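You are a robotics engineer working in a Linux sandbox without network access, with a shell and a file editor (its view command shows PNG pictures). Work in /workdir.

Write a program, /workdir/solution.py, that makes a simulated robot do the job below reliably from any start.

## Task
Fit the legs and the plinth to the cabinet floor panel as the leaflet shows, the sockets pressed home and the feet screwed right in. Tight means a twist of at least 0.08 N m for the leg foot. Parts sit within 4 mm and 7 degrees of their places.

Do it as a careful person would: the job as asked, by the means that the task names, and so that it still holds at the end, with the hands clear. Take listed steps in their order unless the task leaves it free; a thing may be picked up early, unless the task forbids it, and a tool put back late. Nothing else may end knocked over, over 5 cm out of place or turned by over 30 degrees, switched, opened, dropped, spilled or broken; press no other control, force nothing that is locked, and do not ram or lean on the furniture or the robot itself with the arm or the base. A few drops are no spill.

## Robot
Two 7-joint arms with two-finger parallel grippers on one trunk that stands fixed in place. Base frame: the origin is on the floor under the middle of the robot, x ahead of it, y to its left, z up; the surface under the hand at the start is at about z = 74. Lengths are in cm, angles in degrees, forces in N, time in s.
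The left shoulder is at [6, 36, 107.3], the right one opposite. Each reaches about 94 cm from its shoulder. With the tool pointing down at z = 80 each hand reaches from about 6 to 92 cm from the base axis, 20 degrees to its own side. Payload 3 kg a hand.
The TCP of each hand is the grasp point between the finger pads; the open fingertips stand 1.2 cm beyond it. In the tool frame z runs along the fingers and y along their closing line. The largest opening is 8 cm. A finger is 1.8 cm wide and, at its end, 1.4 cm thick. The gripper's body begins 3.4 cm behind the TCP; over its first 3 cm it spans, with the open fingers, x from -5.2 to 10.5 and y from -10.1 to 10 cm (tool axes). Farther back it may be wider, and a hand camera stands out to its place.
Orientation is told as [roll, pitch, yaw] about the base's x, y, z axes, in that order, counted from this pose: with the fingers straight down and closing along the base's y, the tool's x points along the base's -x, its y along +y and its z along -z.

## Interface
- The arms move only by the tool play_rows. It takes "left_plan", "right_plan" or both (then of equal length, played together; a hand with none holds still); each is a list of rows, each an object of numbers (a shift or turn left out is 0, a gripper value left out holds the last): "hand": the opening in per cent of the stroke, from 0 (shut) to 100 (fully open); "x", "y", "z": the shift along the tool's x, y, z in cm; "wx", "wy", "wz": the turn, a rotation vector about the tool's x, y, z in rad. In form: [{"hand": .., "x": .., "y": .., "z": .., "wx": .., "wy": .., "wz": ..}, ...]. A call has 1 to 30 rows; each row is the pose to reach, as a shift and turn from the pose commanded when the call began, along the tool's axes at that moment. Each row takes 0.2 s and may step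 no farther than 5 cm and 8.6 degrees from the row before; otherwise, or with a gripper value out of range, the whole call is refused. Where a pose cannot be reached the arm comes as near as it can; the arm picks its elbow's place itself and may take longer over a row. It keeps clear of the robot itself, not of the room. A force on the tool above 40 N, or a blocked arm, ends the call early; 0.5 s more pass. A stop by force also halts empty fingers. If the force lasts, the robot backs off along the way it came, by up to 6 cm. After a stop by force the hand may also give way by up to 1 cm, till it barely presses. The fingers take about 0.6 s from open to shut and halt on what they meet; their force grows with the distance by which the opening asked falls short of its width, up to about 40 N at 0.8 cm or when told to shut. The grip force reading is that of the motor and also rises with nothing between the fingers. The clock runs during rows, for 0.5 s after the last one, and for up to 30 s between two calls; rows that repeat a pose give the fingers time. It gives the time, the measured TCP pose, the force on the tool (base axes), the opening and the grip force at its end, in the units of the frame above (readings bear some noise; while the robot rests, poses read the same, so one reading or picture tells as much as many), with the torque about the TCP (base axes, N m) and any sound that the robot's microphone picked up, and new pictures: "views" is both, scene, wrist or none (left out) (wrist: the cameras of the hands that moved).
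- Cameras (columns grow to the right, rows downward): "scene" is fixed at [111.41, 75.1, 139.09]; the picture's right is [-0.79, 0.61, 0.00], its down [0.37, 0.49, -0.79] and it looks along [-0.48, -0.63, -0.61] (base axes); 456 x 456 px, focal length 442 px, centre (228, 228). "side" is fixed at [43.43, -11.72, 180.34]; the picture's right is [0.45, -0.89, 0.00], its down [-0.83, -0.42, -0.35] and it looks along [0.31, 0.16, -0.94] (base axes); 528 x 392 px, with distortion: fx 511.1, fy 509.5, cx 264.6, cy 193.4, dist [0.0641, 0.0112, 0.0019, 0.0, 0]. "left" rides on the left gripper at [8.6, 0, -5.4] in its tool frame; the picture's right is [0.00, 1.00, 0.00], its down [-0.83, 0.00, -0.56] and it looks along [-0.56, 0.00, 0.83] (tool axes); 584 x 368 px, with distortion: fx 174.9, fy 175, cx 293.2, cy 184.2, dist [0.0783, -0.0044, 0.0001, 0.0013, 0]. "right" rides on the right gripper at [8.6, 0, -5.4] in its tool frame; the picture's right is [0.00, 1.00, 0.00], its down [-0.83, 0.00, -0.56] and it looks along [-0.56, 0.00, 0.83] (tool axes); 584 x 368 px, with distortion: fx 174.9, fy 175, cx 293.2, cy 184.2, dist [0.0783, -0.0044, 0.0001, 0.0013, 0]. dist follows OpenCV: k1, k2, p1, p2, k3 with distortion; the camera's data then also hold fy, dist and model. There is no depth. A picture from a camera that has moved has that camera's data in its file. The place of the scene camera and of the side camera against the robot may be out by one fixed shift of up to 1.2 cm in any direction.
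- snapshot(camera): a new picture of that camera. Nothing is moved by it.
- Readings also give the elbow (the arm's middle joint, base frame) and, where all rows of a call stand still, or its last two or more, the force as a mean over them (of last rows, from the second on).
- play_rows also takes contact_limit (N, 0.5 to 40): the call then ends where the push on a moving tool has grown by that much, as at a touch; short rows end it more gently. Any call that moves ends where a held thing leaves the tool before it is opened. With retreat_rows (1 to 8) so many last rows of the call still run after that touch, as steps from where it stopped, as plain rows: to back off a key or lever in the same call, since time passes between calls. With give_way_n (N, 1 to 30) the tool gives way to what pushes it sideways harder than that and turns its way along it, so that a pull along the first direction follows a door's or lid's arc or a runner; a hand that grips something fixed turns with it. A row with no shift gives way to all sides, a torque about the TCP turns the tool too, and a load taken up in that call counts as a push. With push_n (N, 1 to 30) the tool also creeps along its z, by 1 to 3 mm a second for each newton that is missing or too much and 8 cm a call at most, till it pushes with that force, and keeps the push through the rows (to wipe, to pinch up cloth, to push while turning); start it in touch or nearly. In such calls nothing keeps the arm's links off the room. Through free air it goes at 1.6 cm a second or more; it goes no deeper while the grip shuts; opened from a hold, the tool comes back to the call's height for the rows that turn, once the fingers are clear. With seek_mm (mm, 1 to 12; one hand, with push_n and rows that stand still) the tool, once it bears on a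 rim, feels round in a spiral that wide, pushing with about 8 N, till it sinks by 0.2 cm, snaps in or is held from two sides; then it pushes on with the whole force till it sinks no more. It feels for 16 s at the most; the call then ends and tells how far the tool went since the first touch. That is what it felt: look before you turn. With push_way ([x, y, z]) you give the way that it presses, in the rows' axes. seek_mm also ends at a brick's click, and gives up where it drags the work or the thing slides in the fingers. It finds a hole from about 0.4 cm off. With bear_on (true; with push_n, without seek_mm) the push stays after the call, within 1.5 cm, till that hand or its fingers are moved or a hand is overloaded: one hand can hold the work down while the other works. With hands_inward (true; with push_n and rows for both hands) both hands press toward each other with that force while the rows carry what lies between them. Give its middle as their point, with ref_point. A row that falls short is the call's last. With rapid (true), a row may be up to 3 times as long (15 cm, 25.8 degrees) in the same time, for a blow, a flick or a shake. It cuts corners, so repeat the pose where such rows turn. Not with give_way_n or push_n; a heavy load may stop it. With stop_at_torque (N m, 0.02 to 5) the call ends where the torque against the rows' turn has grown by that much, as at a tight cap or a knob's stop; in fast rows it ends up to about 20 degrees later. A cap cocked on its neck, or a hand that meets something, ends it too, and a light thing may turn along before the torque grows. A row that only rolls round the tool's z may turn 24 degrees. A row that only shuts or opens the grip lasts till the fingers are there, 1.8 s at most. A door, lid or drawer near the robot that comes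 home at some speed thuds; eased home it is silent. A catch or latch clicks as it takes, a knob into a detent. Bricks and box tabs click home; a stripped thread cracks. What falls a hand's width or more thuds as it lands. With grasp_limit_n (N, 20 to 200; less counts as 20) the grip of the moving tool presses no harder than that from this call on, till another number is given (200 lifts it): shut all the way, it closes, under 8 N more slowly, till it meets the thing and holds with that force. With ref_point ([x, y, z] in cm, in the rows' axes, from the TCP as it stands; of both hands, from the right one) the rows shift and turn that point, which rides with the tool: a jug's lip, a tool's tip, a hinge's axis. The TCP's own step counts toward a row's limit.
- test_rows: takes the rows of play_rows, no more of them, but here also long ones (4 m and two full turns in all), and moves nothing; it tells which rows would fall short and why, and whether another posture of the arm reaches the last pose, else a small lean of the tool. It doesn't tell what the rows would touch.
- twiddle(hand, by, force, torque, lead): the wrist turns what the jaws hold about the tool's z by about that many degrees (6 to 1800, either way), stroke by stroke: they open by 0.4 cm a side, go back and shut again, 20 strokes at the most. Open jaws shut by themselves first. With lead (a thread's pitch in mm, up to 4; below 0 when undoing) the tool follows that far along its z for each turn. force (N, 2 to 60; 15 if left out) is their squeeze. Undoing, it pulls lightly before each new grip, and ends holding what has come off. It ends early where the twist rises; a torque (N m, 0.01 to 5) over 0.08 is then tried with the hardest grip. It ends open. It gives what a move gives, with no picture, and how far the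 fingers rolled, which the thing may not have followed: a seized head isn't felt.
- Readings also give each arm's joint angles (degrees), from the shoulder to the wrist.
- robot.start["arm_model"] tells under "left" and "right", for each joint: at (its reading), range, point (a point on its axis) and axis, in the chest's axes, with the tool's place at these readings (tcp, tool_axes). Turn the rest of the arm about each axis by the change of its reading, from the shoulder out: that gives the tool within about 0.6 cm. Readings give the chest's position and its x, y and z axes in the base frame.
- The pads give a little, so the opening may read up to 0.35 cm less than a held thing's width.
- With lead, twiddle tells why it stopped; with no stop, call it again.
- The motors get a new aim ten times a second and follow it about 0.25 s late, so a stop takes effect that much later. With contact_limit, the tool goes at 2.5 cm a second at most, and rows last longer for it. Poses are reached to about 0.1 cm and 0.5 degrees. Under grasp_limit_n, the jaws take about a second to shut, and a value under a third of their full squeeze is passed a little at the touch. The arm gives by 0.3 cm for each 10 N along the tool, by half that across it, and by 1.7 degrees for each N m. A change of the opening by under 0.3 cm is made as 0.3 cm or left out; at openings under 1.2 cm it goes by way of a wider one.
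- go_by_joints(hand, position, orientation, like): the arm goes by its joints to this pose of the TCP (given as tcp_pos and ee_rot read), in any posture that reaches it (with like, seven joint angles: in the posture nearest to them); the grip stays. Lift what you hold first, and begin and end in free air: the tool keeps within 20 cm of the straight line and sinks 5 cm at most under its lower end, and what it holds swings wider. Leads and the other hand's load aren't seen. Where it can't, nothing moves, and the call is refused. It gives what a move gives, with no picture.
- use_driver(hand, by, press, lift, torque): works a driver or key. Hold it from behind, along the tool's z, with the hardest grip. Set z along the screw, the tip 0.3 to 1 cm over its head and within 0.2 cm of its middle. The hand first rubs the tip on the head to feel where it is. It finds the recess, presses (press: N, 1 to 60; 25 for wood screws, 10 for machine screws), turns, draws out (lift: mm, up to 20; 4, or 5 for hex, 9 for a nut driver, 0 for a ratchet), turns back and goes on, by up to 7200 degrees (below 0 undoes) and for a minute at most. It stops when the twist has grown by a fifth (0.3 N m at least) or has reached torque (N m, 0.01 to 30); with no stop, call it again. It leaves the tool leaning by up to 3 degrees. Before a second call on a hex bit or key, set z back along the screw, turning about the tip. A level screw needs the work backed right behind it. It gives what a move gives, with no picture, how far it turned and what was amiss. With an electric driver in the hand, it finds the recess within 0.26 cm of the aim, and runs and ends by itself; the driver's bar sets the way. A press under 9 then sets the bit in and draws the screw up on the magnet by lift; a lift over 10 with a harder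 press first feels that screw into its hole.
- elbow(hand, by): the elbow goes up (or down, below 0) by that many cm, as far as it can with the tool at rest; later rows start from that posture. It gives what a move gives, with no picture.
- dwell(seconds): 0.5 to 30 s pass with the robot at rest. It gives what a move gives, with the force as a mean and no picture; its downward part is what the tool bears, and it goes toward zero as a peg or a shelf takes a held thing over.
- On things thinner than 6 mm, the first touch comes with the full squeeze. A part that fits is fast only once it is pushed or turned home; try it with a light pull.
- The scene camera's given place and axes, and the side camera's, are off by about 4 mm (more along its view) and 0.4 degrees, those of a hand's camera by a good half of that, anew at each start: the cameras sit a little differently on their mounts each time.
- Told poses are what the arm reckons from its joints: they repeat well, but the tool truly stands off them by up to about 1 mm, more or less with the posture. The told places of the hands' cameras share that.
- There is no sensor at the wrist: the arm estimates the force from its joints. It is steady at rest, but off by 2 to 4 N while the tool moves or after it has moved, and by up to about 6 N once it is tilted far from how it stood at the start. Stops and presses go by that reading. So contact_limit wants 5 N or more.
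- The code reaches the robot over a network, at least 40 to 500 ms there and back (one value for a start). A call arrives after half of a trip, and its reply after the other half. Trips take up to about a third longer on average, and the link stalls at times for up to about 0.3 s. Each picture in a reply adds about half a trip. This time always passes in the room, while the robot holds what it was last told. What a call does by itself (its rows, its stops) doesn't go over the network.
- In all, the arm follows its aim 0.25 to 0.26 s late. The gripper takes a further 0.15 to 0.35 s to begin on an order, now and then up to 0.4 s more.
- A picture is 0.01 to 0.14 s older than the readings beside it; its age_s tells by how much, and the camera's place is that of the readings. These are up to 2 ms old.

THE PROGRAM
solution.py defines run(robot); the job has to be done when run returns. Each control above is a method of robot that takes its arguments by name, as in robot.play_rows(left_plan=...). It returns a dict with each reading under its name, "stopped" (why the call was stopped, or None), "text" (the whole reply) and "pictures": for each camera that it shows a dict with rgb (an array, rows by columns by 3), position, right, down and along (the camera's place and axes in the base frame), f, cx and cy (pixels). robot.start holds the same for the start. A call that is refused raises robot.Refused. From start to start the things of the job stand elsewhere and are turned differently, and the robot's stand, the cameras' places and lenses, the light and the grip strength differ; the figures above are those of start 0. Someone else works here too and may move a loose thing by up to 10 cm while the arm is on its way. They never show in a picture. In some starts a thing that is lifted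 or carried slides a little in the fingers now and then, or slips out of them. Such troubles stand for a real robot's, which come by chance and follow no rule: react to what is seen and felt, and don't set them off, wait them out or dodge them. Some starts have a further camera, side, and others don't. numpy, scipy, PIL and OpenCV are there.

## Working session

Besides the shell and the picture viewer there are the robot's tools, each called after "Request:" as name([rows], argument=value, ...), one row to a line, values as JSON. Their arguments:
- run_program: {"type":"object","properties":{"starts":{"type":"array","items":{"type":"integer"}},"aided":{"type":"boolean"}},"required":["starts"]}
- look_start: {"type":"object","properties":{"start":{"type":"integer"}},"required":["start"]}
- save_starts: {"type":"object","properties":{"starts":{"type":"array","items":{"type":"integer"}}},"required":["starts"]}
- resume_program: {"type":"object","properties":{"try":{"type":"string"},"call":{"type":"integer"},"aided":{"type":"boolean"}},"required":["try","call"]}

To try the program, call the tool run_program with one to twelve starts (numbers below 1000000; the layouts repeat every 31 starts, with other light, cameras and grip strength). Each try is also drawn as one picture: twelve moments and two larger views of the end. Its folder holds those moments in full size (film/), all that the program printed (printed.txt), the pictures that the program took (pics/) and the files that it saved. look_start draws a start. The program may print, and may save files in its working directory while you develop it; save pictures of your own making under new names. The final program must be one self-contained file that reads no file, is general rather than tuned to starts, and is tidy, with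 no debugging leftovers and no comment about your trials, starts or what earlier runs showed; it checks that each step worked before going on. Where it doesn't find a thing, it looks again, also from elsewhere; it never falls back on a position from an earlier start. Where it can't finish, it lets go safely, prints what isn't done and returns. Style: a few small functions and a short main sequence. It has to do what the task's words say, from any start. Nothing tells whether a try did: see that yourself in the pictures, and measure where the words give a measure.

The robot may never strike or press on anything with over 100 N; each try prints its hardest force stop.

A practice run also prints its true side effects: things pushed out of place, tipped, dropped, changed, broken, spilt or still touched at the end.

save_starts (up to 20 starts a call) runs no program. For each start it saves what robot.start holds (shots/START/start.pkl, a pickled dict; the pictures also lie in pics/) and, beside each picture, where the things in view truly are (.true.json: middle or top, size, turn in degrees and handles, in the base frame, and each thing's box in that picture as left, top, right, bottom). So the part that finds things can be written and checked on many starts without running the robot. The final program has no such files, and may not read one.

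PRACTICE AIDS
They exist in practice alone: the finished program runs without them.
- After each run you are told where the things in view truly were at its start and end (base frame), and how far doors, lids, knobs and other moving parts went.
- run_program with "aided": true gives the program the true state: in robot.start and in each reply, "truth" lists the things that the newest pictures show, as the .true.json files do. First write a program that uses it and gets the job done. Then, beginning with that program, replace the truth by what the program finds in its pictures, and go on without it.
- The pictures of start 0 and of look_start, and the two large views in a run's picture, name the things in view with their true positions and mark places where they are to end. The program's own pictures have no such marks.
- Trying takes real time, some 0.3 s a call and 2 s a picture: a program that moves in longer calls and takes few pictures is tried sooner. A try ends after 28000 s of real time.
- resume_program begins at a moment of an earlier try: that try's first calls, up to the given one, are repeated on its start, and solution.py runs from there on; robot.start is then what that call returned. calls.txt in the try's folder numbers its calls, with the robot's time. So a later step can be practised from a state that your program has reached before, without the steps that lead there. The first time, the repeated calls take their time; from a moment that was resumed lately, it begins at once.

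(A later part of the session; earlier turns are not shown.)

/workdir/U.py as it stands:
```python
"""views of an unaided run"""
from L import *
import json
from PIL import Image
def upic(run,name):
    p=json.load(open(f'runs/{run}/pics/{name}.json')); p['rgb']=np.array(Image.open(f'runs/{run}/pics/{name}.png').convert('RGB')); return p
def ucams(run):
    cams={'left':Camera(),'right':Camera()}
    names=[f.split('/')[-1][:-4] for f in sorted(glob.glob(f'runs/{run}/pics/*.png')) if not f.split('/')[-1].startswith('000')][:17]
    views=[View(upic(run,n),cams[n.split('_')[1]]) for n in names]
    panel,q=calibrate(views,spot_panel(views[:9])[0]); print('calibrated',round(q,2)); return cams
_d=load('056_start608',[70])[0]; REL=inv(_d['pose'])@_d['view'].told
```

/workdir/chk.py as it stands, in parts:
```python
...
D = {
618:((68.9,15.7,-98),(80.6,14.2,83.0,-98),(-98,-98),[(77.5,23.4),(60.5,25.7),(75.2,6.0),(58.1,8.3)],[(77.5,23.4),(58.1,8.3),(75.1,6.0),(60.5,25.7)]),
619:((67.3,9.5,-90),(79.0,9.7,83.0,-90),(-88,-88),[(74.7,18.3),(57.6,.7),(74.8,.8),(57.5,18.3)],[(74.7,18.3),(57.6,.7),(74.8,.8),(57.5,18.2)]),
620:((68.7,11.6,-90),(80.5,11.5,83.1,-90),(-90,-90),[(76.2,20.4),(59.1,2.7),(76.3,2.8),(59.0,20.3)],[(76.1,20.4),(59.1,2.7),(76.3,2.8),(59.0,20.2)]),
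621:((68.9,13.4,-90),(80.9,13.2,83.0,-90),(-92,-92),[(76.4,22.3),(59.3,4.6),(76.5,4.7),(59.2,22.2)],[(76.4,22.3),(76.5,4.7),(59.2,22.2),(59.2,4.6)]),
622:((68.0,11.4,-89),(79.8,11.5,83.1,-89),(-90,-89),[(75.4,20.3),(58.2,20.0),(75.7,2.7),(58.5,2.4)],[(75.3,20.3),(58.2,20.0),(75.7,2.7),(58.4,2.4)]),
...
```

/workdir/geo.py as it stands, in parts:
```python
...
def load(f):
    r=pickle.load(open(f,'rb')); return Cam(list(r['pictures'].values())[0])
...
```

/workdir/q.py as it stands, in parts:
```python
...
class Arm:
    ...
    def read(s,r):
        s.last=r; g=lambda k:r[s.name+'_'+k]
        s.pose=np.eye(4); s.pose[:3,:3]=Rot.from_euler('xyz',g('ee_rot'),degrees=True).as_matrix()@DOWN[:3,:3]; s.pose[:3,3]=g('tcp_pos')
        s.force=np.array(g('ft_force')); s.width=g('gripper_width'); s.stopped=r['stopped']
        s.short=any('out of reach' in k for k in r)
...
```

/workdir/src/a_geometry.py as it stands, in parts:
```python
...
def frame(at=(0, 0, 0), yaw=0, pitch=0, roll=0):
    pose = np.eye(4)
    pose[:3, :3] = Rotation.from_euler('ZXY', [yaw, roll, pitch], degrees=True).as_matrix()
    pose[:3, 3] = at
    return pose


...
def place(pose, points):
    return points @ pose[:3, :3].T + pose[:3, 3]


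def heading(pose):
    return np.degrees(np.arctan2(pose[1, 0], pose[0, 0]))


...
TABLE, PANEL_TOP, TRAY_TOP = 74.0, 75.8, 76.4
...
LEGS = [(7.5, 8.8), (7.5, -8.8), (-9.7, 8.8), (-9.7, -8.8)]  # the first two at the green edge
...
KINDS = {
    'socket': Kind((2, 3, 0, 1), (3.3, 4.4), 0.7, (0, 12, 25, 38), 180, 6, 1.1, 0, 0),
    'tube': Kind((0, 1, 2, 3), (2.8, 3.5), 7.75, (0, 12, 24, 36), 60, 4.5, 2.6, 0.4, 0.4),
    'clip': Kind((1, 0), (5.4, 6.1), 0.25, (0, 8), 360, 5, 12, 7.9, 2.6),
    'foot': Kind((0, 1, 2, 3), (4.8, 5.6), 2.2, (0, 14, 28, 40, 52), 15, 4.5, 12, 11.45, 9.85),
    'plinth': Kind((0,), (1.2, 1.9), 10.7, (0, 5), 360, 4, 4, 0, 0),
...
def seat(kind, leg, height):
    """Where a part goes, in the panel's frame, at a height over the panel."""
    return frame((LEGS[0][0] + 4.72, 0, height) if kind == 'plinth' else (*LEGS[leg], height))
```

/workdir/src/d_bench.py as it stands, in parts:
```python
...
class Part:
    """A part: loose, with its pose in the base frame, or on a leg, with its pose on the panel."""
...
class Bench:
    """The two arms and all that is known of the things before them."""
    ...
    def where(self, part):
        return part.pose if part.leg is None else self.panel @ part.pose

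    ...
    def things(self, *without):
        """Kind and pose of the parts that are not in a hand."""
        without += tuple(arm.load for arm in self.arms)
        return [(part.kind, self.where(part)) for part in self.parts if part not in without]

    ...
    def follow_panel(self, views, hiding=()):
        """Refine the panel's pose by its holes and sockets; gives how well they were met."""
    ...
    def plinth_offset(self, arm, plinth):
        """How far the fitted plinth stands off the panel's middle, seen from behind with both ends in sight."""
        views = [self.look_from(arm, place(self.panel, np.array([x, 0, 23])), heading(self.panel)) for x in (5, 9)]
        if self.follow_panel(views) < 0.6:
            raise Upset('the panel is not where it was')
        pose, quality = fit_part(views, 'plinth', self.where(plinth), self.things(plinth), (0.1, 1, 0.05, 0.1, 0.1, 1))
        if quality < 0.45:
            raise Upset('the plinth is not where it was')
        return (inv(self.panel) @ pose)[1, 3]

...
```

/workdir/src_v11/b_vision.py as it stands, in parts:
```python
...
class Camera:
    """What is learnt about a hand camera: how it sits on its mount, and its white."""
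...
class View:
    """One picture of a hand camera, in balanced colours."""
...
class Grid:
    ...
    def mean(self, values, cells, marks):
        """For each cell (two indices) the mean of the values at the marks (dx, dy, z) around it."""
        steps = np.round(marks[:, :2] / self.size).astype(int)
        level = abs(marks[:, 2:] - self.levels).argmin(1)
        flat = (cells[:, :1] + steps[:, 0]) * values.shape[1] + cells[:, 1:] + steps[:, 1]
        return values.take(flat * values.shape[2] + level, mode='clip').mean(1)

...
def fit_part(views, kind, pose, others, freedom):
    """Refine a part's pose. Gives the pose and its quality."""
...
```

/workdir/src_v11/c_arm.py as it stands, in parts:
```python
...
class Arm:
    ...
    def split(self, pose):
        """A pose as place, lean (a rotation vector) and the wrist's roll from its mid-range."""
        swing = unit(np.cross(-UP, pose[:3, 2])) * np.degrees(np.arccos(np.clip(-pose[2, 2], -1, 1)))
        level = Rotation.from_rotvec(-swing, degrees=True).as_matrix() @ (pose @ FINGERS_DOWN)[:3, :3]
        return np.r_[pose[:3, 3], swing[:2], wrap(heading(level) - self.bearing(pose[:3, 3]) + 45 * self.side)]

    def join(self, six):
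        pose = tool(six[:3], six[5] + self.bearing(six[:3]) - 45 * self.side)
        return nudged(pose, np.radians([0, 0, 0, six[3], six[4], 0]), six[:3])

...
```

```bash
cd /workdir && sed -n '/^def edges/,/^def calibrate/p' src/b_vision.py; sed -n '/^def fit_part/,/^def best_fit/p' src/b_vision.py
```

```text
def edges(view, kind, pose, reach, others=(), rows=View.CLEAR_ROWS, ground=0):
    """Look for a shape's outline within reach (cm) of where the pose puts it.

    Gives, for each point of the outline in sight: the point, its outward normal, how far out
    the picture's edge lies, the size of a pixel there and the edge's strength.
    """
    eye = place(inv(pose), view.eye)
    points, normals, rims = map(np.concatenate, zip(*(solid.outline(eye) for solid in SHAPES[kind])))
    points, normals = place(pose, points), normals @ pose[:3, :3].T
    free = points[:, 2] > ground - 0.25
    for other, at in ((kind, pose), *others):
        if view.passes(pose[:3, 3], at[:3, 3]) > SIZES[kind] + SIZES[other]:
            continue
        back = inv(at)
        beside = place(back, points + normals * (0.08 if at is pose else 0.25))
        for solid in SHAPES[other]:
            entry = solid.entry(place(back, view.eye), beside)
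            clear = view.eye[2] + np.minimum(entry, 1e3) * (points[:, 2] - view.eye[2]) < ground
            free &= clear | rims & (at is pose or entry > 1)
    points, normals, rims = points[free], normals[free], rims[free]
    pixel = norm(points - view.eye, axis=1) / view.focus[0]
    span = np.maximum(reach, 1.5 * pixel)[:, None] * np.linspace(-1, 1, 15)
    line = points[:, None] + normals[:, None] * span[..., None]
    half = normals[:, None] * pixel[:, None, None] * 0.7
    outer, inner = view.sample(view.cues, np.array([line + half, line - half]), rows)
    rise = norm(np.where(rims[:, None, None] | (outer > inner), outer - inner, 0 * outer * inner), axis=-1)
    seen = ~np.isnan(rise).any(1)
    rise, span = rise[seen], span[seen]
    index = np.arange(len(rise))
    best = np.clip((rise * (1 - 0.3 * np.linspace(-1, 1, 15) ** 2)).argmax(1), 1, 13)
    before, peak, after = (rise[index, best + k] for k in (-1, 0, 1))
    between = np.clip((after - before) / np.maximum(4 * peak - 2 * before - 2 * after, 1e-6), -1, 1)
    offsets = span[index, best] + between * span[:, -1] / 7
    return points[seen], normals[seen], offsets, pixel[seen], np.clip(peak / 0.1, 0, 1)


def slopes(points, normals, about):
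    """How each outline point moves along its normal under a small shift and turn."""
    return np.hstack([normals, np.cross(points - about, normals)])


def trust(offsets, pixel, strength, reach):
    return strength / (1 + (offsets / np.maximum(reach / 3, pixel / 2)) ** 2) ** 2 / (2 * pixel) ** 2


def fit(measure, pose, freedom, pivot=None, reaches=(0.7, 0.7, 0.4, 0.4, 0.2, 0.2), fewest=25):
    """Move a pose till its outline lies on the pictures' edges.

    measure(pose, reach) lists edges; freedom tells how far the pose may be out along (cm) and
    about (degrees) the axes of the pivot. Gives the pose and the share of the outline that is met.
    """
    pivot = frame(pose[:3, 3]) if pivot is None else pivot
    spread = np.kron(np.eye(2), pivot[:3, :3]) * np.r_[freedom[:3], np.radians(freedom[3:])]
    moved = np.zeros(6)
    for reach in reaches:
        points, normals, offsets, pixel, strength = map(np.concatenate, zip(*measure(pose, reach)))
        slope = slopes(points, normals, pivot[:3, 3]) @ spread
        weighted = slope.T * trust(offsets, pixel, strength, reach)
        step = np.linalg.solve(weighted @ slope + np.eye(6), weighted @ offsets - moved)
        moved += step
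        pose = nudged(pose, spread @ step, pivot[:3, 3])
    met = strength * (abs(offsets - slope @ step) < 0.04 + 0.6 * pixel)
    return pose, met.sum() / max(len(met), fewest)


def calibrate(views, panel):
def fit_part(views, kind, pose, others, freedom):
    """Refine a part's pose. Gives the pose and its quality."""
    centre = middle(kind, pose)
    views = nearest(views, centre)

    def measure(at, reach):
        return [edges(view, kind, at, reach, others, ground=ground_under(kind, at)) for view in views]
    if kind == 'plinth' or freedom == ANYHOW:
        pose = fit(measure, pose, freedom, frame(centre), reaches=(1.5, 1.5, 1, 1))[0]
    if kind == 'plinth':
        pose = max((pose, pose @ frame(yaw=180)), key=lambda at: channel_shine(views, at))
    return fit(measure, pose, freedom, frame(centre))


def fit_tab(views, seated, others):
    """Find a clip on its tube, however it has swung round, by its tab: the ring hardly shows against the tube."""
    views, others = nearest(views, middle('clip', seated)), others + [('ring', seated)]

    def measure(at, reach):
        return [edges(view, 'tab', at, reach, others) for view in views]
    fits = [fit(measure, seated @ frame(yaw=yaw), SWIVEL) for yaw in range(-60, 61, 12)]
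    return max(fits, key=lambda found: found[1])


def channel_shine(views, plinth):
    """How much brighter the plinth is where its metal channels should be than above them."""
    lips = np.array([(-1.7, side * y, z) for side in (1, -1) for y in (7.8, 9.8) for z in (2.7, 3.7)])
    shine = [view.sample(view.light, place(plinth, lips)) - view.sample(view.light, place(plinth, lips + (0.9, 0, 3.5)))
             for view in views if place(inv(plinth), view.eye)[0] < -6]
    return np.nansum(shine) / (np.isfinite(shine).sum() + 1)


def plinth_top(view):
    """Two points on the middle line of a held plinth's top face, ranged by how wide that looks."""
    rights, downs = np.arange(0.05, 0.7, 0.002), np.linspace(-0.28, 0.22, 40)
    rays = np.stack(np.broadcast_arrays(rights, downs[:, None], 1), -1)
    widths = 0
    for side in (1, -1):
        cues = view.sample(view.cues, place(view.pose, rays * (side, 1, 1)), rows=330)
        rise = norm(ndimage.gaussian_filter1d(cues, 2, axis=1, order=1), axis=-1)
        peaks = (rise > 0.005 + 4 * np.median(rise[:, :30])) & (rise > np.roll(rise, -1, 1))
        widths += np.polyval(siegelslopes(rights[peaks.argmax(1)], downs), downs[[0, -1]])
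    return place(view.pose, np.c_[(0, 0), downs[[0, -1]], (1, 1)] * 1.6 / widths[:, None])


def best_fit(views, kind, pose, others, freedom):
```

```bash
cd /workdir && cat > h91.py <<'EOF'
"""the program's last plinth measurement against the told true places"""
from U import *
import sys, io, contextlib as cl
with cl.redirect_stdout(io.StringIO()): exec(open('chk.py').read())
out={}
for k in map(int,sys.argv[1:]):
    run=glob.glob(f'runs/06[45]_start{k}')[0][5:]
    with cl.redirect_stdout(io.StringIO()): cams=ucams(run)
    names=[f.split('/')[-1][:-4] for f in sorted(glob.glob(f'runs/{run}/pics/*.png'))]
    out[k]=({h:(c.mount,c.white) for h,c in cams.items()},names[-14:])
pickle.dump(out,open(f'h91_{sys.argv[1]}.pkl','wb'))
EOF
export OMP_NUM_THREADS=1; (python3 h91.py 618 619 620 621 622 623 & python3 h91.py 624 625 626 627 628 629; wait)
cat > h92.py <<'EOF'
from U import *
import sys, io, contextlib as cl
with cl.redirect_stdout(io.StringIO()): exec(open('chk.py').read())
C={}
for f in glob.glob('h91_*.pkl'): C.update(pickle.load(open(f,'rb')))
def setup(k,which=(-2,-1)):
    run=glob.glob(f'runs/06[45]_start{k}')[0][5:]; cams={}
    for h,(m,w) in C[k][0].items(): cams[h]=Camera(); cams[h].mount=m; cams[h].white=w
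    views=[View(upic(run,n),cams[n.split('_')[1]]) for n in [C[k][1][i] for i in which]]
    p,pl,ct,so,ft=D[k]; so=np.array(so); c=so.mean(0); a=p[2]+90
    for _ in range(3):
        rough=frame((*c,PANEL_TOP),a); loc=place(inv(rough),np.c_[so,[PANEL_TOP]*4])[:,:2]; ref=np.sign(loc)*(8.6,8.8)
        a+=np.degrees((ref[:,0]*loc[:,1]-ref[:,1]*loc[:,0]).sum()/(ref**2).sum())
    true=frame((*c,PANEL_TOP),a)@frame((-np.mean(np.array(LEGS)[:,0]),0,0))
    b=Bench.__new__(Bench); b.arms=[]; b.panel=true
    b.parts=[Part(kind,seat(kind,leg,s.home),leg) for kind,s in KINDS.items() for leg in s.legs]
    return b,views,true,place(inv(true),np.array(pl[:3]))
if __name__=='__main__':
  for k in sorted(C):
    b,views,true,tp=setup(k); q=b.follow_panel(views); P=b.parts[-1]; e=inv(true)@b.panel
    s=f'{k} true x {tp[0]:.2f} y {tp[1]:+.2f} | panel q{q:.2f} err {e[0,3]:+.2f} {e[1,3]:+.2f} {heading(e):+.2f} |'
    for fr in ((0.1,1,0.05,0.1,0.1,1),(0.5,1,0.05,0.1,0.1,1)):
        pose,q=fit_part(views,'plinth',b.where(P),b.things(P),fr); r=inv(b.panel)@pose
        s+=f' x {r[0,3]-P.pose[0,3]:+.2f} y {r[1,3]:+.2f} q{q:.2f} |'
    print(s,'clips',D[k][2][0]-D[k][0][2],D[k][2][1]-D[k][0][2])
EOF
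python3 h92.py; grep -n "^LEGS" src/a_geometry.py
```

```text
618 true x 11.78 y +0.07 | panel q0.94 err +0.07 +0.02 -0.12 | x -0.01 y +0.02 q0.81 | x -0.01 y +0.03 q0.81 | clips 0 0
619 true x 11.75 y +0.12 | panel q0.96 err +0.08 +0.10 -0.03 | x -0.00 y +0.10 q0.83 | x +0.00 y +0.10 q0.82 | clips 2 2
620 true x 11.75 y -0.12 | panel q0.95 err -0.08 +0.02 -0.03 | x -0.05 y -0.07 q0.81 | x -0.05 y -0.07 q0.81 | clips 0 0
621 true x 11.95 y -0.32 | panel q0.91 err +0.09 -0.12 -0.18 | x +0.11 y -0.19 q0.69 | x +0.13 y -0.22 q0.71 | clips -2 -2
622 true x 11.75 y -0.07 | panel q0.96 err -0.01 -0.00 +0.15 | x -0.07 y -0.15 q0.79 | x -0.07 y -0.15 q0.79 | clips -1 0
623 true x 11.85 y -0.02 | panel q0.95 err +0.09 -0.06 -0.14 | x -0.01 y +0.03 q0.64 | x -0.01 y +0.02 q0.64 | clips 1 0
624 true x 11.75 y -0.01 | panel q0.94 err +0.07 -0.14 -0.18 | x -0.04 y -0.09 q0.93 | x -0.04 y -0.09 q0.94 | clips -2 -2
625 true x 11.78 y +0.07 | panel q0.93 err -0.07 +0.09 -0.11 | x -0.04 y +0.05 q0.80 | x -0.04 y +0.06 q0.80 | clips 0 0
626 true x 11.77 y +0.13 | panel q0.96 err +0.02 +0.07 -0.16 | x +0.01 y +0.15 q0.87 | x +0.01 y +0.15 q0.86 | clips 1 1
627 true x 11.74 y -0.08 | panel q0.95 err +0.02 -0.03 -0.02 | x -0.04 y -0.07 q0.88 | x -0.04 y -0.07 q0.88 | clips 0 0
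628 true x 11.80 y +0.09 | panel q0.95 err -0.01 +0.10 -0.05 | x -0.02 y +0.08 q0.81 | x -0.02 y +0.08 q0.81 | clips 0 0
629 true x 11.70 y -0.08 | panel q0.95 err -0.15 +0.05 +0.09 | x -0.02 y -0.02 q0.89 | x -0.02 y -0.02 q0.89 | clips -1 0
127:LEGS = [(7.5, 8.8), (7.5, -8.8), (-9.7, 8.8), (-9.7, -8.8)]  # the first two at the green edge
```

```bash
cd /workdir && export OMP_NUM_THREADS=1 && cat > h93.py <<'EOF'
from h92 import *
for k in sorted(C):
    run=glob.glob(f'runs/06[45]_start{k}')[0]
    calls=[l.split()[-1] for l in open(run+'/calls.txt')][-45:]
    print(k,''.join(c[0] for c in calls))
k=621; print(C[k][1])
for n in C[k][1]:
    p=upic('064_start621',n); print(n,np.round(p['position'],2))
for which in ((-10,-9),(-6,-5),(-2,-1)):
    b,views,true,tp=setup(k,which); q=b.follow_panel(views); P=b.parts[-1]; e=inv(true)@b.panel
    s=f'{k} panel q{q:.2f} err {e[0,3]:+.2f} {e[1,3]:+.2f} {heading(e):+.2f} |'
    for fr in ((0.1,1,0.05,0.1,0.1,1),(0.5,1,0.3,1,2,1)):
        pose,q=fit_part(views,'plinth',b.where(P),b.things(P),fr); r=inv(b.panel)@pose
        s+=f' x {r[0,3]-P.pose[0,3]:+.2f} y {r[1,3]:+.2f} z {r[2,3]:+.2f} rot {np.round(Rotation.from_matrix(r[:3,:3]).as_rotvec(degrees=True),1)} q{q:.2f} |'
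    print(s)
from PIL import Image
ims=[Image.open(f'runs/064_start621/pics/{C[k][1][i]}.png').convert('RGB') for i in (-10,-9,-6,-5,-2,-1)]
W=Image.new('RGB',(584*2,368*3))
for i,im in enumerate(ims): W.paste(im,(584*(i%2),368*(i//2)))
W.save('o.png')
EOF
python3 h93.py
```

```text
618 pttppspgpsppttppspgpspsppppppspsppppppspspspg
619 ppttppsppgpsppttppspspsppppppspsppppppspspspg
620 ppttppsppgpsppttppspspsppppppspsppppppspspspg
621 spspppppppspspspspspppppppspspspspppppppspspg
622 ppttppsppgpsppttppspspsppppppspsppppppspspspg
623 pspsppttppspsppttppspspsppppppspspppppspspspg
624 pspgpspsppppppspspppppppspspspspspppppppspspg
625 spsppttppspsppttppspspsppppppspsppppppspspspg
626 pttppspgpsppttppspgpspsppppppspsppppppspspspg
627 gpsppttppspsppttppspspsppppppspsppppppspspspg
628 ppsppgppsppsppsppsppspsppppppspsppppppspspspg
629 tppspspsppppppspspppppppspspspspspppppppspspg
['638_left', '646_left', '648_left', '656_left', '658_left', '660_left', '662_left', '664_left', '672_left', '674_left', '676_left', '678_left', '686_left', '688_left']
638_left [66.11 51.44 99.76]
646_left [ 81.22  21.66 109.21]
648_left [ 81.27  21.77 101.43]
656_left [81.41 21.59 97.85]
658_left [ 65.59  13.11 104.11]
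660_left [ 69.71  13.19 104.29]
662_left [ 80.9   21.97 112.94]
664_left [81.61 21.74 99.05]
672_left [ 65.51  13.19 104.17]
674_left [ 69.63  13.2  104.14]
676_left [ 81.12  22.02 113.27]
678_left [81.79 21.79 99.6 ]
686_left [ 65.52  13.17 104.23]
688_left [ 69.63  13.3  104.31]
621 panel q0.91 err +0.07 -0.11 -0.22 | x +0.08 y -0.16 z -0.08 rot [ -0.   -0.  179.8] q0.67 | x +0.28 y -0.27 z -0.33 rot [ -0.1  -0.6 180. ] q0.77 |
621 panel q0.92 err +0.06 -0.11 -0.14 | x +0.07 y -0.04 z -0.09 rot [ 0.  -0.  -0.6] q0.66 | x +0.23 y -0.11 z -0.33 rot [ 0.3  0.1 -0.5] q0.78 |
621 panel q0.91 err +0.09 -0.12 -0.18 | x +0.11 y -0.19 z -0.06 rot [  0.   -0.  179.5] q0.69 | x +0.22 y -0.28 z -0.25 rot [  0.3  -0.2 179.6] q0.78 |
```

View /workdir/o.png

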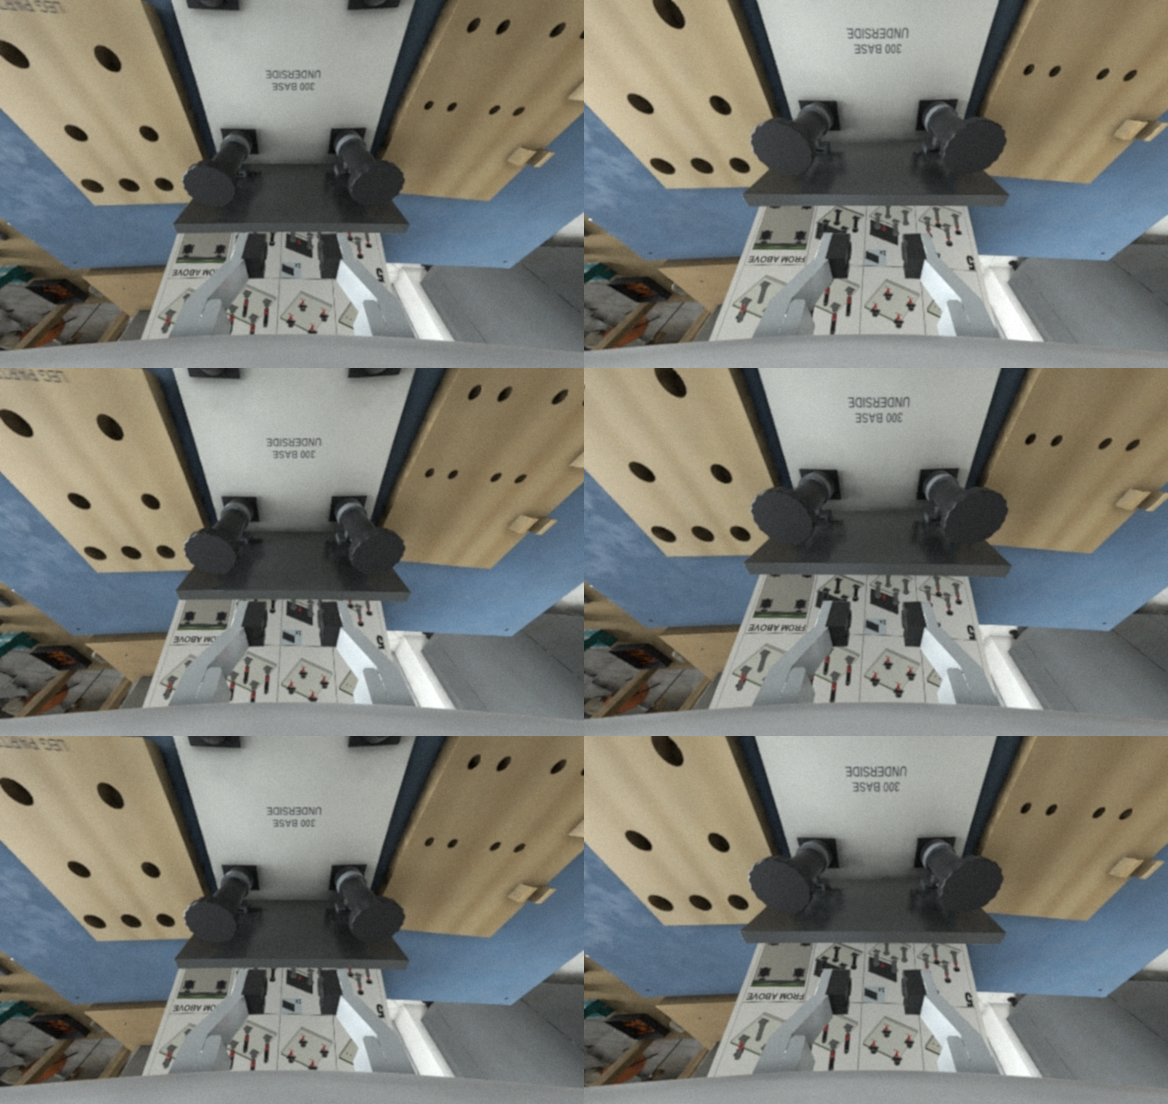

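```bash
cd /workdir && export OMP_NUM_THREADS=1 && grep -c "plinth_offset" devlog.py; for r in runs/0[3-6]*; do [ -f $r/log.txt ] && grep -H "plinth_offset" $r/log.txt | sed -E 's/ +/ /g' | cut -c6-150; done | tail -70; ls runs/060_start700 | head -3; ls runs/060_start700/*.pkl | tail -3
```

```text
1
035_start406/log.txt:1426s #473 plinth_offset v105 -0.03 true -0.01 by legs(6) 0.02 clips [0.0, 1.0]
035_start409/log.txt:1258s #466 plinth_offset v105 -0.11 true -0.12 by legs(6) -0.12 clips [0.0, 0.0]
035_start410/log.txt:1316s #460 plinth_offset v104 0.06 true 0.01 by legs(6) 0.04 clips [0.0, -1.0]
035_start413/log.txt:1194s #451 plinth_offset v106 0.04 true 0.00 by legs(6) 0.02 clips [0.0, 0.0]
038_start421/log.txt:1828s #648 plinth_offset v161 0.15 true 0.11 by legs(6) 0.15 clips [1.0, 1.0]
038_start422/log.txt:1484s #502 plinth_offset v114 -0.17 true -0.17 by legs(6) -0.17 clips [-1.0, 0.0]
038_start422/log.txt:1512s #516 plinth_offset v118 -0.06 true -0.07 by legs(6) -0.06 clips [0.0, 0.0]
038_start424/log.txt:1811s #671 plinth_offset v172 -0.21 true -0.19 by legs(6) -0.15 clips [-2.0, -3.0]
038_start424/log.txt:1834s #685 plinth_offset v176 0.01 true 0.01 by legs(6) 0.05 clips [-1.0, -1.0]
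038_start429/log.txt:1534s #586 plinth_offset v132 -0.10 true -0.08 by legs(6) -0.10 clips [-1.0, -4.0]
038_start432/log.txt:1270s #475 plinth_offset v112 -0.08 true -0.18 by legs(6) -0.12 clips [0.0, 0.0]
044_start500/log.txt:1364s #483 plinth_offset v114 -0.06 true -0.11 by legs(6) -0.05 clips [0.0, 0.0]
044_start503/log.txt:1283s #461 plinth_offset v112 -0.02 true -0.09 by legs(6) -0.02 clips [1.0, 1.0]
044_start506/log.txt:1279s #466 plinth_offset v112 0.03 true -0.09 by legs(6) 0.01 clips [0.0, -1.0]
044_start507/log.txt:1240s #474 plinth_offset v112 -0.19 true -0.21 by legs(6) -0.18 clips [-1.0, -1.0]
044_start507/log.txt:1261s #488 plinth_offset v116 -0.00 true -0.01 by legs(6) 0.02 clips [-1.0, 0.0]
044_start508/log.txt:1232s #464 plinth_offset v112 -0.23 true -0.26 by legs(6) -0.26 clips [-3.0, -3.0]
044_start508/log.txt:1254s #478 plinth_offset v116 -0.07 true -0.06 by legs(6) -0.06 clips [-2.0, -1.0]
044_start509/log.txt:1167s #465 plinth_offset v112 -0.00 true -0.06 by legs(6) -0.00 clips [-2.0, 0.0]
045_start510/log.txt:1302s #512 plinth_offset v114 -0.00 true 0.02 by legs(6) 0.03 clips [0.0, 0.0]
045_start511/log.txt:1272s #462 plinth_offset v112 0.05 true -0.00 by legs(6) 0.06 clips [0.0, 0.0]
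045_start512/log.txt:1161s #458 plinth_offset v114 -0.22 true -0.31 by legs(6) -0.28 clips [-2.0, -2.0]
045_start512/log.txt:1182s #472 plinth_offset v118 -0.07 true -0.21 by legs(6) -0.18 clips [-2.0, -1.0]
045_start513/log.txt:1298s #487 plinth_offset v113 -0.18 true -0.21 by legs(6) -0.20 clips [-2.0, -2.0]
045_start513/log.txt:1320s #501 plinth_offset v117 -0.05 true -0.11 by legs(6) -0.05 clips [-1.0, 0.0]
045_start514/log.txt:1397s #523 plinth_offset v130 -0.00 true -0.02 by legs(6) 0.01 clips [0.0, 0.0]
045_start515/log.txt:1204s #468 plinth_offset v116 -0.21 true -0.15 by legs(6) -0.18 clips [-2.0, -2.0]
045_start515/log.txt:1224s #482 plinth_offset v120 -0.04 true 0.08 by legs(6) 0.05 clips [-1.0, -1.0]
046_start516/log.txt:1382s #497 plinth_offset v130 -0.14 true -0.04 by legs(6) -0.11 clips [0.0, -1.0]
046_start517/log.txt:1288s #473 plinth_offset v116 0.29 true 0.42 by legs(6) 0.34 clips [4.0, 3.0]
046_start517/log.txt:1310s #487 plinth_offset v120 0.03 true 0.12 by legs(6) 0.05 clips [3.0, 2.0]
046_start518/log.txt:1178s #451 plinth_offset v112 -0.03 true -0.11 by legs(6) 0.02 clips [1.0, 0.0]
046_start519/log.txt:1437s #484 plinth_offset v114 -0.34 true -0.41 by legs(6) -0.37 clips [-5.0, -5.0]
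046_start519/log.txt:1465s #498 plinth_offset v118 0.02 true -0.11 by legs(6) -0.08 clips [-2.0, -1.0]
046_start520/log.txt:1175s #470 plinth_offset v112 0.23 true 0.08 by legs(6) 0.17 clips [3.0, 1.0]
046_start520/log.txt:1195s #484 plinth_offset v116 0.04 true -0.13 by legs(6) -0.04 clips [1.0, 1.0]
046_start521/log.txt:1296s #454 plinth_offset v108 -0.07 true -0.19 by legs(6) -0.09 clips [1.0, 0.0]
047_start522/log.txt:1323s #514 plinth_offset v120 -0.12 true -0.28 by legs(6) -0.18 clips [-1.0, -1.0]
047_start523/log.txt:1255s #491 plinth_offset v113 -0.13 true -0.11 by legs(6) -0.05 clips [0.0, -1.0]
047_start524/log.txt:1314s #463 plinth_offset v112 -0.23 true -0.31 by legs(6) -0.27 clips [-3.0, -3.0]
047_start524/log.txt:1339s #477 plinth_offset v116 -0.02 true -0.11 by legs(6) -0.07 clips [0.0, 0.0]
047_start525/log.txt:1201s #457 plinth_offset v112 0.10 true 0.04 by legs(6) 0.10 clips [1.0, 0.0]
047_start527/log.txt:1157s #456 plinth_offset v110 -0.09 true -0.12 by legs(6) -0.10 clips [0.0, 0.0]
052_start507/log.txt:1212s #472 plinth_offset v116 -0.12 true -0.11 by legs(6) -0.11 clips [0.0, 0.0]
052_start514/log.txt:1264s #475 plinth_offset v112 -0.14 true -0.12 by legs(6) -0.11 clips [0.0, 0.0]
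052_start526/log.txt:1297s #470 plinth_offset v112 -0.11 true -0.10 by legs(6) -0.10 clips [0.0, 0.0]
052_start528/log.txt:1250s #493 plinth_offset v113 -0.20 true -0.19 by legs(6) -0.24 clips [-2.0, -1.0]
052_start528/log.txt:1272s #507 plinth_offset v117 -0.04 true 0.01 by legs(6) -0.04 clips [-2.0, -1.0]
052_start529/log.txt:1182s #478 plinth_offset v114 -0.01 true -0.01 by legs(6) 0.02 clips [0.0, 0.0]
052_start530/log.txt:1201s #470 plinth_offset v112 0.13 true 0.02 by legs(6) 0.08 clips [0.0, 0.0]
053_start321/log.txt:1267s #500 plinth_offset v116 0.17 true 0.19 by legs(6) 0.23 clips [1.0, 2.0]
053_start321/log.txt:1288s #514 plinth_offset v120 0.06 true -0.01 by legs(6) 0.03 clips [0.0, 2.0]
053_start330/log.txt:1661s #605 plinth_offset v156 -0.26 true -0.33 by legs(6) -0.28 clips [-3.0, -3.0]
053_start330/log.txt:1687s #619 plinth_offset v160 0.08 true -0.02 by legs(6) 0.03 clips [0.0, 0.0]
053_start507/log.txt:1217s #468 plinth_offset v112 -0.16 true -0.10 by legs(6) -0.07 clips [0.0, 0.0]
053_start507/log.txt:1238s #482 plinth_offset v116 -0.00 true -0.00 by legs(6) 0.03 clips [0.0, 0.0]
053_start513/log.txt:1278s #478 plinth_offset v112 -0.16 true -0.22 by legs(6) -0.20 clips [-1.0, -1.0]
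053_start513/log.txt:1300s #492 plinth_offset v116 0.00 true -0.02 by legs(6) 0.00 clips [0.0, 0.0]
053_start514/log.txt:1438s #565 plinth_offset v133 -0.10 true -0.12 by legs(6) -0.05 clips [0.0, 0.0]
053_start525/log.txt:1186s #456 plinth_offset v112 0.20 true 0.25 by legs(6) 0.24 clips [2.0, 2.0]
053_start525/log.txt:1207s #470 plinth_offset v116 0.00 true 0.05 by legs(6) 0.03 clips [2.0, 1.0]
060_start700/log.txt:1297s #477 plinth_offset v112 0.10 true 0.08 by legs(6) 0.12 clips [2.0, 3.0]
060_start701/log.txt:1256s #483 plinth_offset v112 -0.16 true -0.06 by legs(6) -0.11 clips [-1.0, -1.0]
060_start701/log.txt:1276s #497 plinth_offset v116 0.08 true 0.05 by legs(6) -0.01 clips [-1.0, -1.0]
060_start702/log.txt:1225s #473 plinth_offset v112 -0.24 true -0.34 by legs(6) -0.30 clips [-2.0, -2.0]
060_start702/log.txt:1248s #487 plinth_offset v116 0.00 true -0.03 by legs(6) 0.01 clips [-1.0, 0.0]
060_start703/log.txt:1231s #472 plinth_offset v112 -0.04 true -0.09 by legs(6) -0.09 clips [0.0, 0.0]
060_start704/log.txt:2078s #769 plinth_offset v205 -0.20 true -0.11 by legs(6) -0.18 clips [-2.0, -2.0]
060_start704/log.txt:2102s #783 plinth_offset v209 0.01 true 0.09 by legs(6) 0.02 clips [0.0, -1.0]
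060_start705/log.txt:1402s #518 plinth_offset v123 0.07 true 0.08 by legs(6) 0.07 clips [2.0, 1.0]
calls.txt
film
film.png
runs/060_start700/v110_inspect.pkl
runs/060_start700/v111_look_from.pkl
runs/060_start700/v112_look_from.pkl
```

```bash
cd /workdir && export OMP_NUM_THREADS=1 && cat > h94.py <<'EOF'
from h92 import *
import re
FR=[(0.1,1,0.05,0.1,0.1,1),(0.3,1,0.3,0.1,0.1,1),(0.5,1,0.3,1,2,1),(0.3,1,0.15,0.1,1,1)]
rows=[]
def test(tag,b,views,ty):
    P=b.parts[-1]; b.follow_panel(views); ys=[]
    for fr in FR:
        pose,q=fit_part(views,'plinth',b.where(P),b.things(P),fr); ys.append((inv(b.panel)@pose@frame((0,0,7.25)))[1,3]-ty)
    rows.append(ys)
    if max(map(abs,ys))>0.09: print(tag,'true %+.2f'%ty,np.round(ys,2))
for k in sorted(C):
    b,views,true,tp=setup(k); test(k,b,views,tp[1])
for r in sorted(glob.glob('runs/04[4-7]*')+glob.glob('runs/05[23]*')+glob.glob('runs/060*')):
    for n,ty in re.findall(r'plinth_offset v(\d+) \S+ true \S+ by legs\(6\) (\S+)',open(r+'/log.txt').read()):
        try: ds=load(r[5:],[int(n)-1,int(n)])
        except Exception as e: continue
        if len(ds)<2: continue
        b=Bench.__new__(Bench); b.arms=[]; b.panel=ds[-1]['panel']
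        b.parts=[Part(kind,seat(kind,leg,s.home),leg) for kind,s in KINDS.items() for leg in s.legs]
        test(r[5:]+' '+n,b,[d['view'] for d in ds],float(ty))
rows=np.array(rows); print(len(rows),'rms',np.round(np.sqrt((rows**2).mean(0)),3),'max',np.round(abs(rows).max(0),2))
EOF
timeout 560 python3 h94.py
```

```text
621 true -0.32 [0.13 0.04 0.03 0.04]
622 true -0.07 [-0.08 -0.09 -0.09 -0.08]
045_start512 118 true -0.18 [0.1  0.09 0.06 0.11]
045_start515 120 true +0.05 [-0.15 -0.09 -0.11 -0.09]
053_start507 112 true -0.07 [-0.09 -0.09 -0.11 -0.09]
71 rms [0.05 0.04 0.04 0.04] max [0.15 0.09 0.11 0.11]
```

```bash
cd /workdir && cp -r src src_v12 && sed -i 's/self.things(plinth), (0.1, 1, 0.05, 0.1, 0.1, 1))/self.things(plinth), (0.3, 1, 0.3, 0.1, 0.1, 1))/' src/d_bench.py && ./mk.sh && diff clean_064.py solution.py; cp solution.py clean_067.py
```

```text
1696 solution.py
1034c1034
<         pose, quality = fit_part(views, 'plinth', self.where(plinth), self.things(plinth), (0.1, 1, 0.05, 0.1, 0.1, 1))
---
>         pose, quality = fit_part(views, 'plinth', self.where(plinth), self.things(plinth), (0.3, 1, 0.3, 0.1, 0.1, 1))
```

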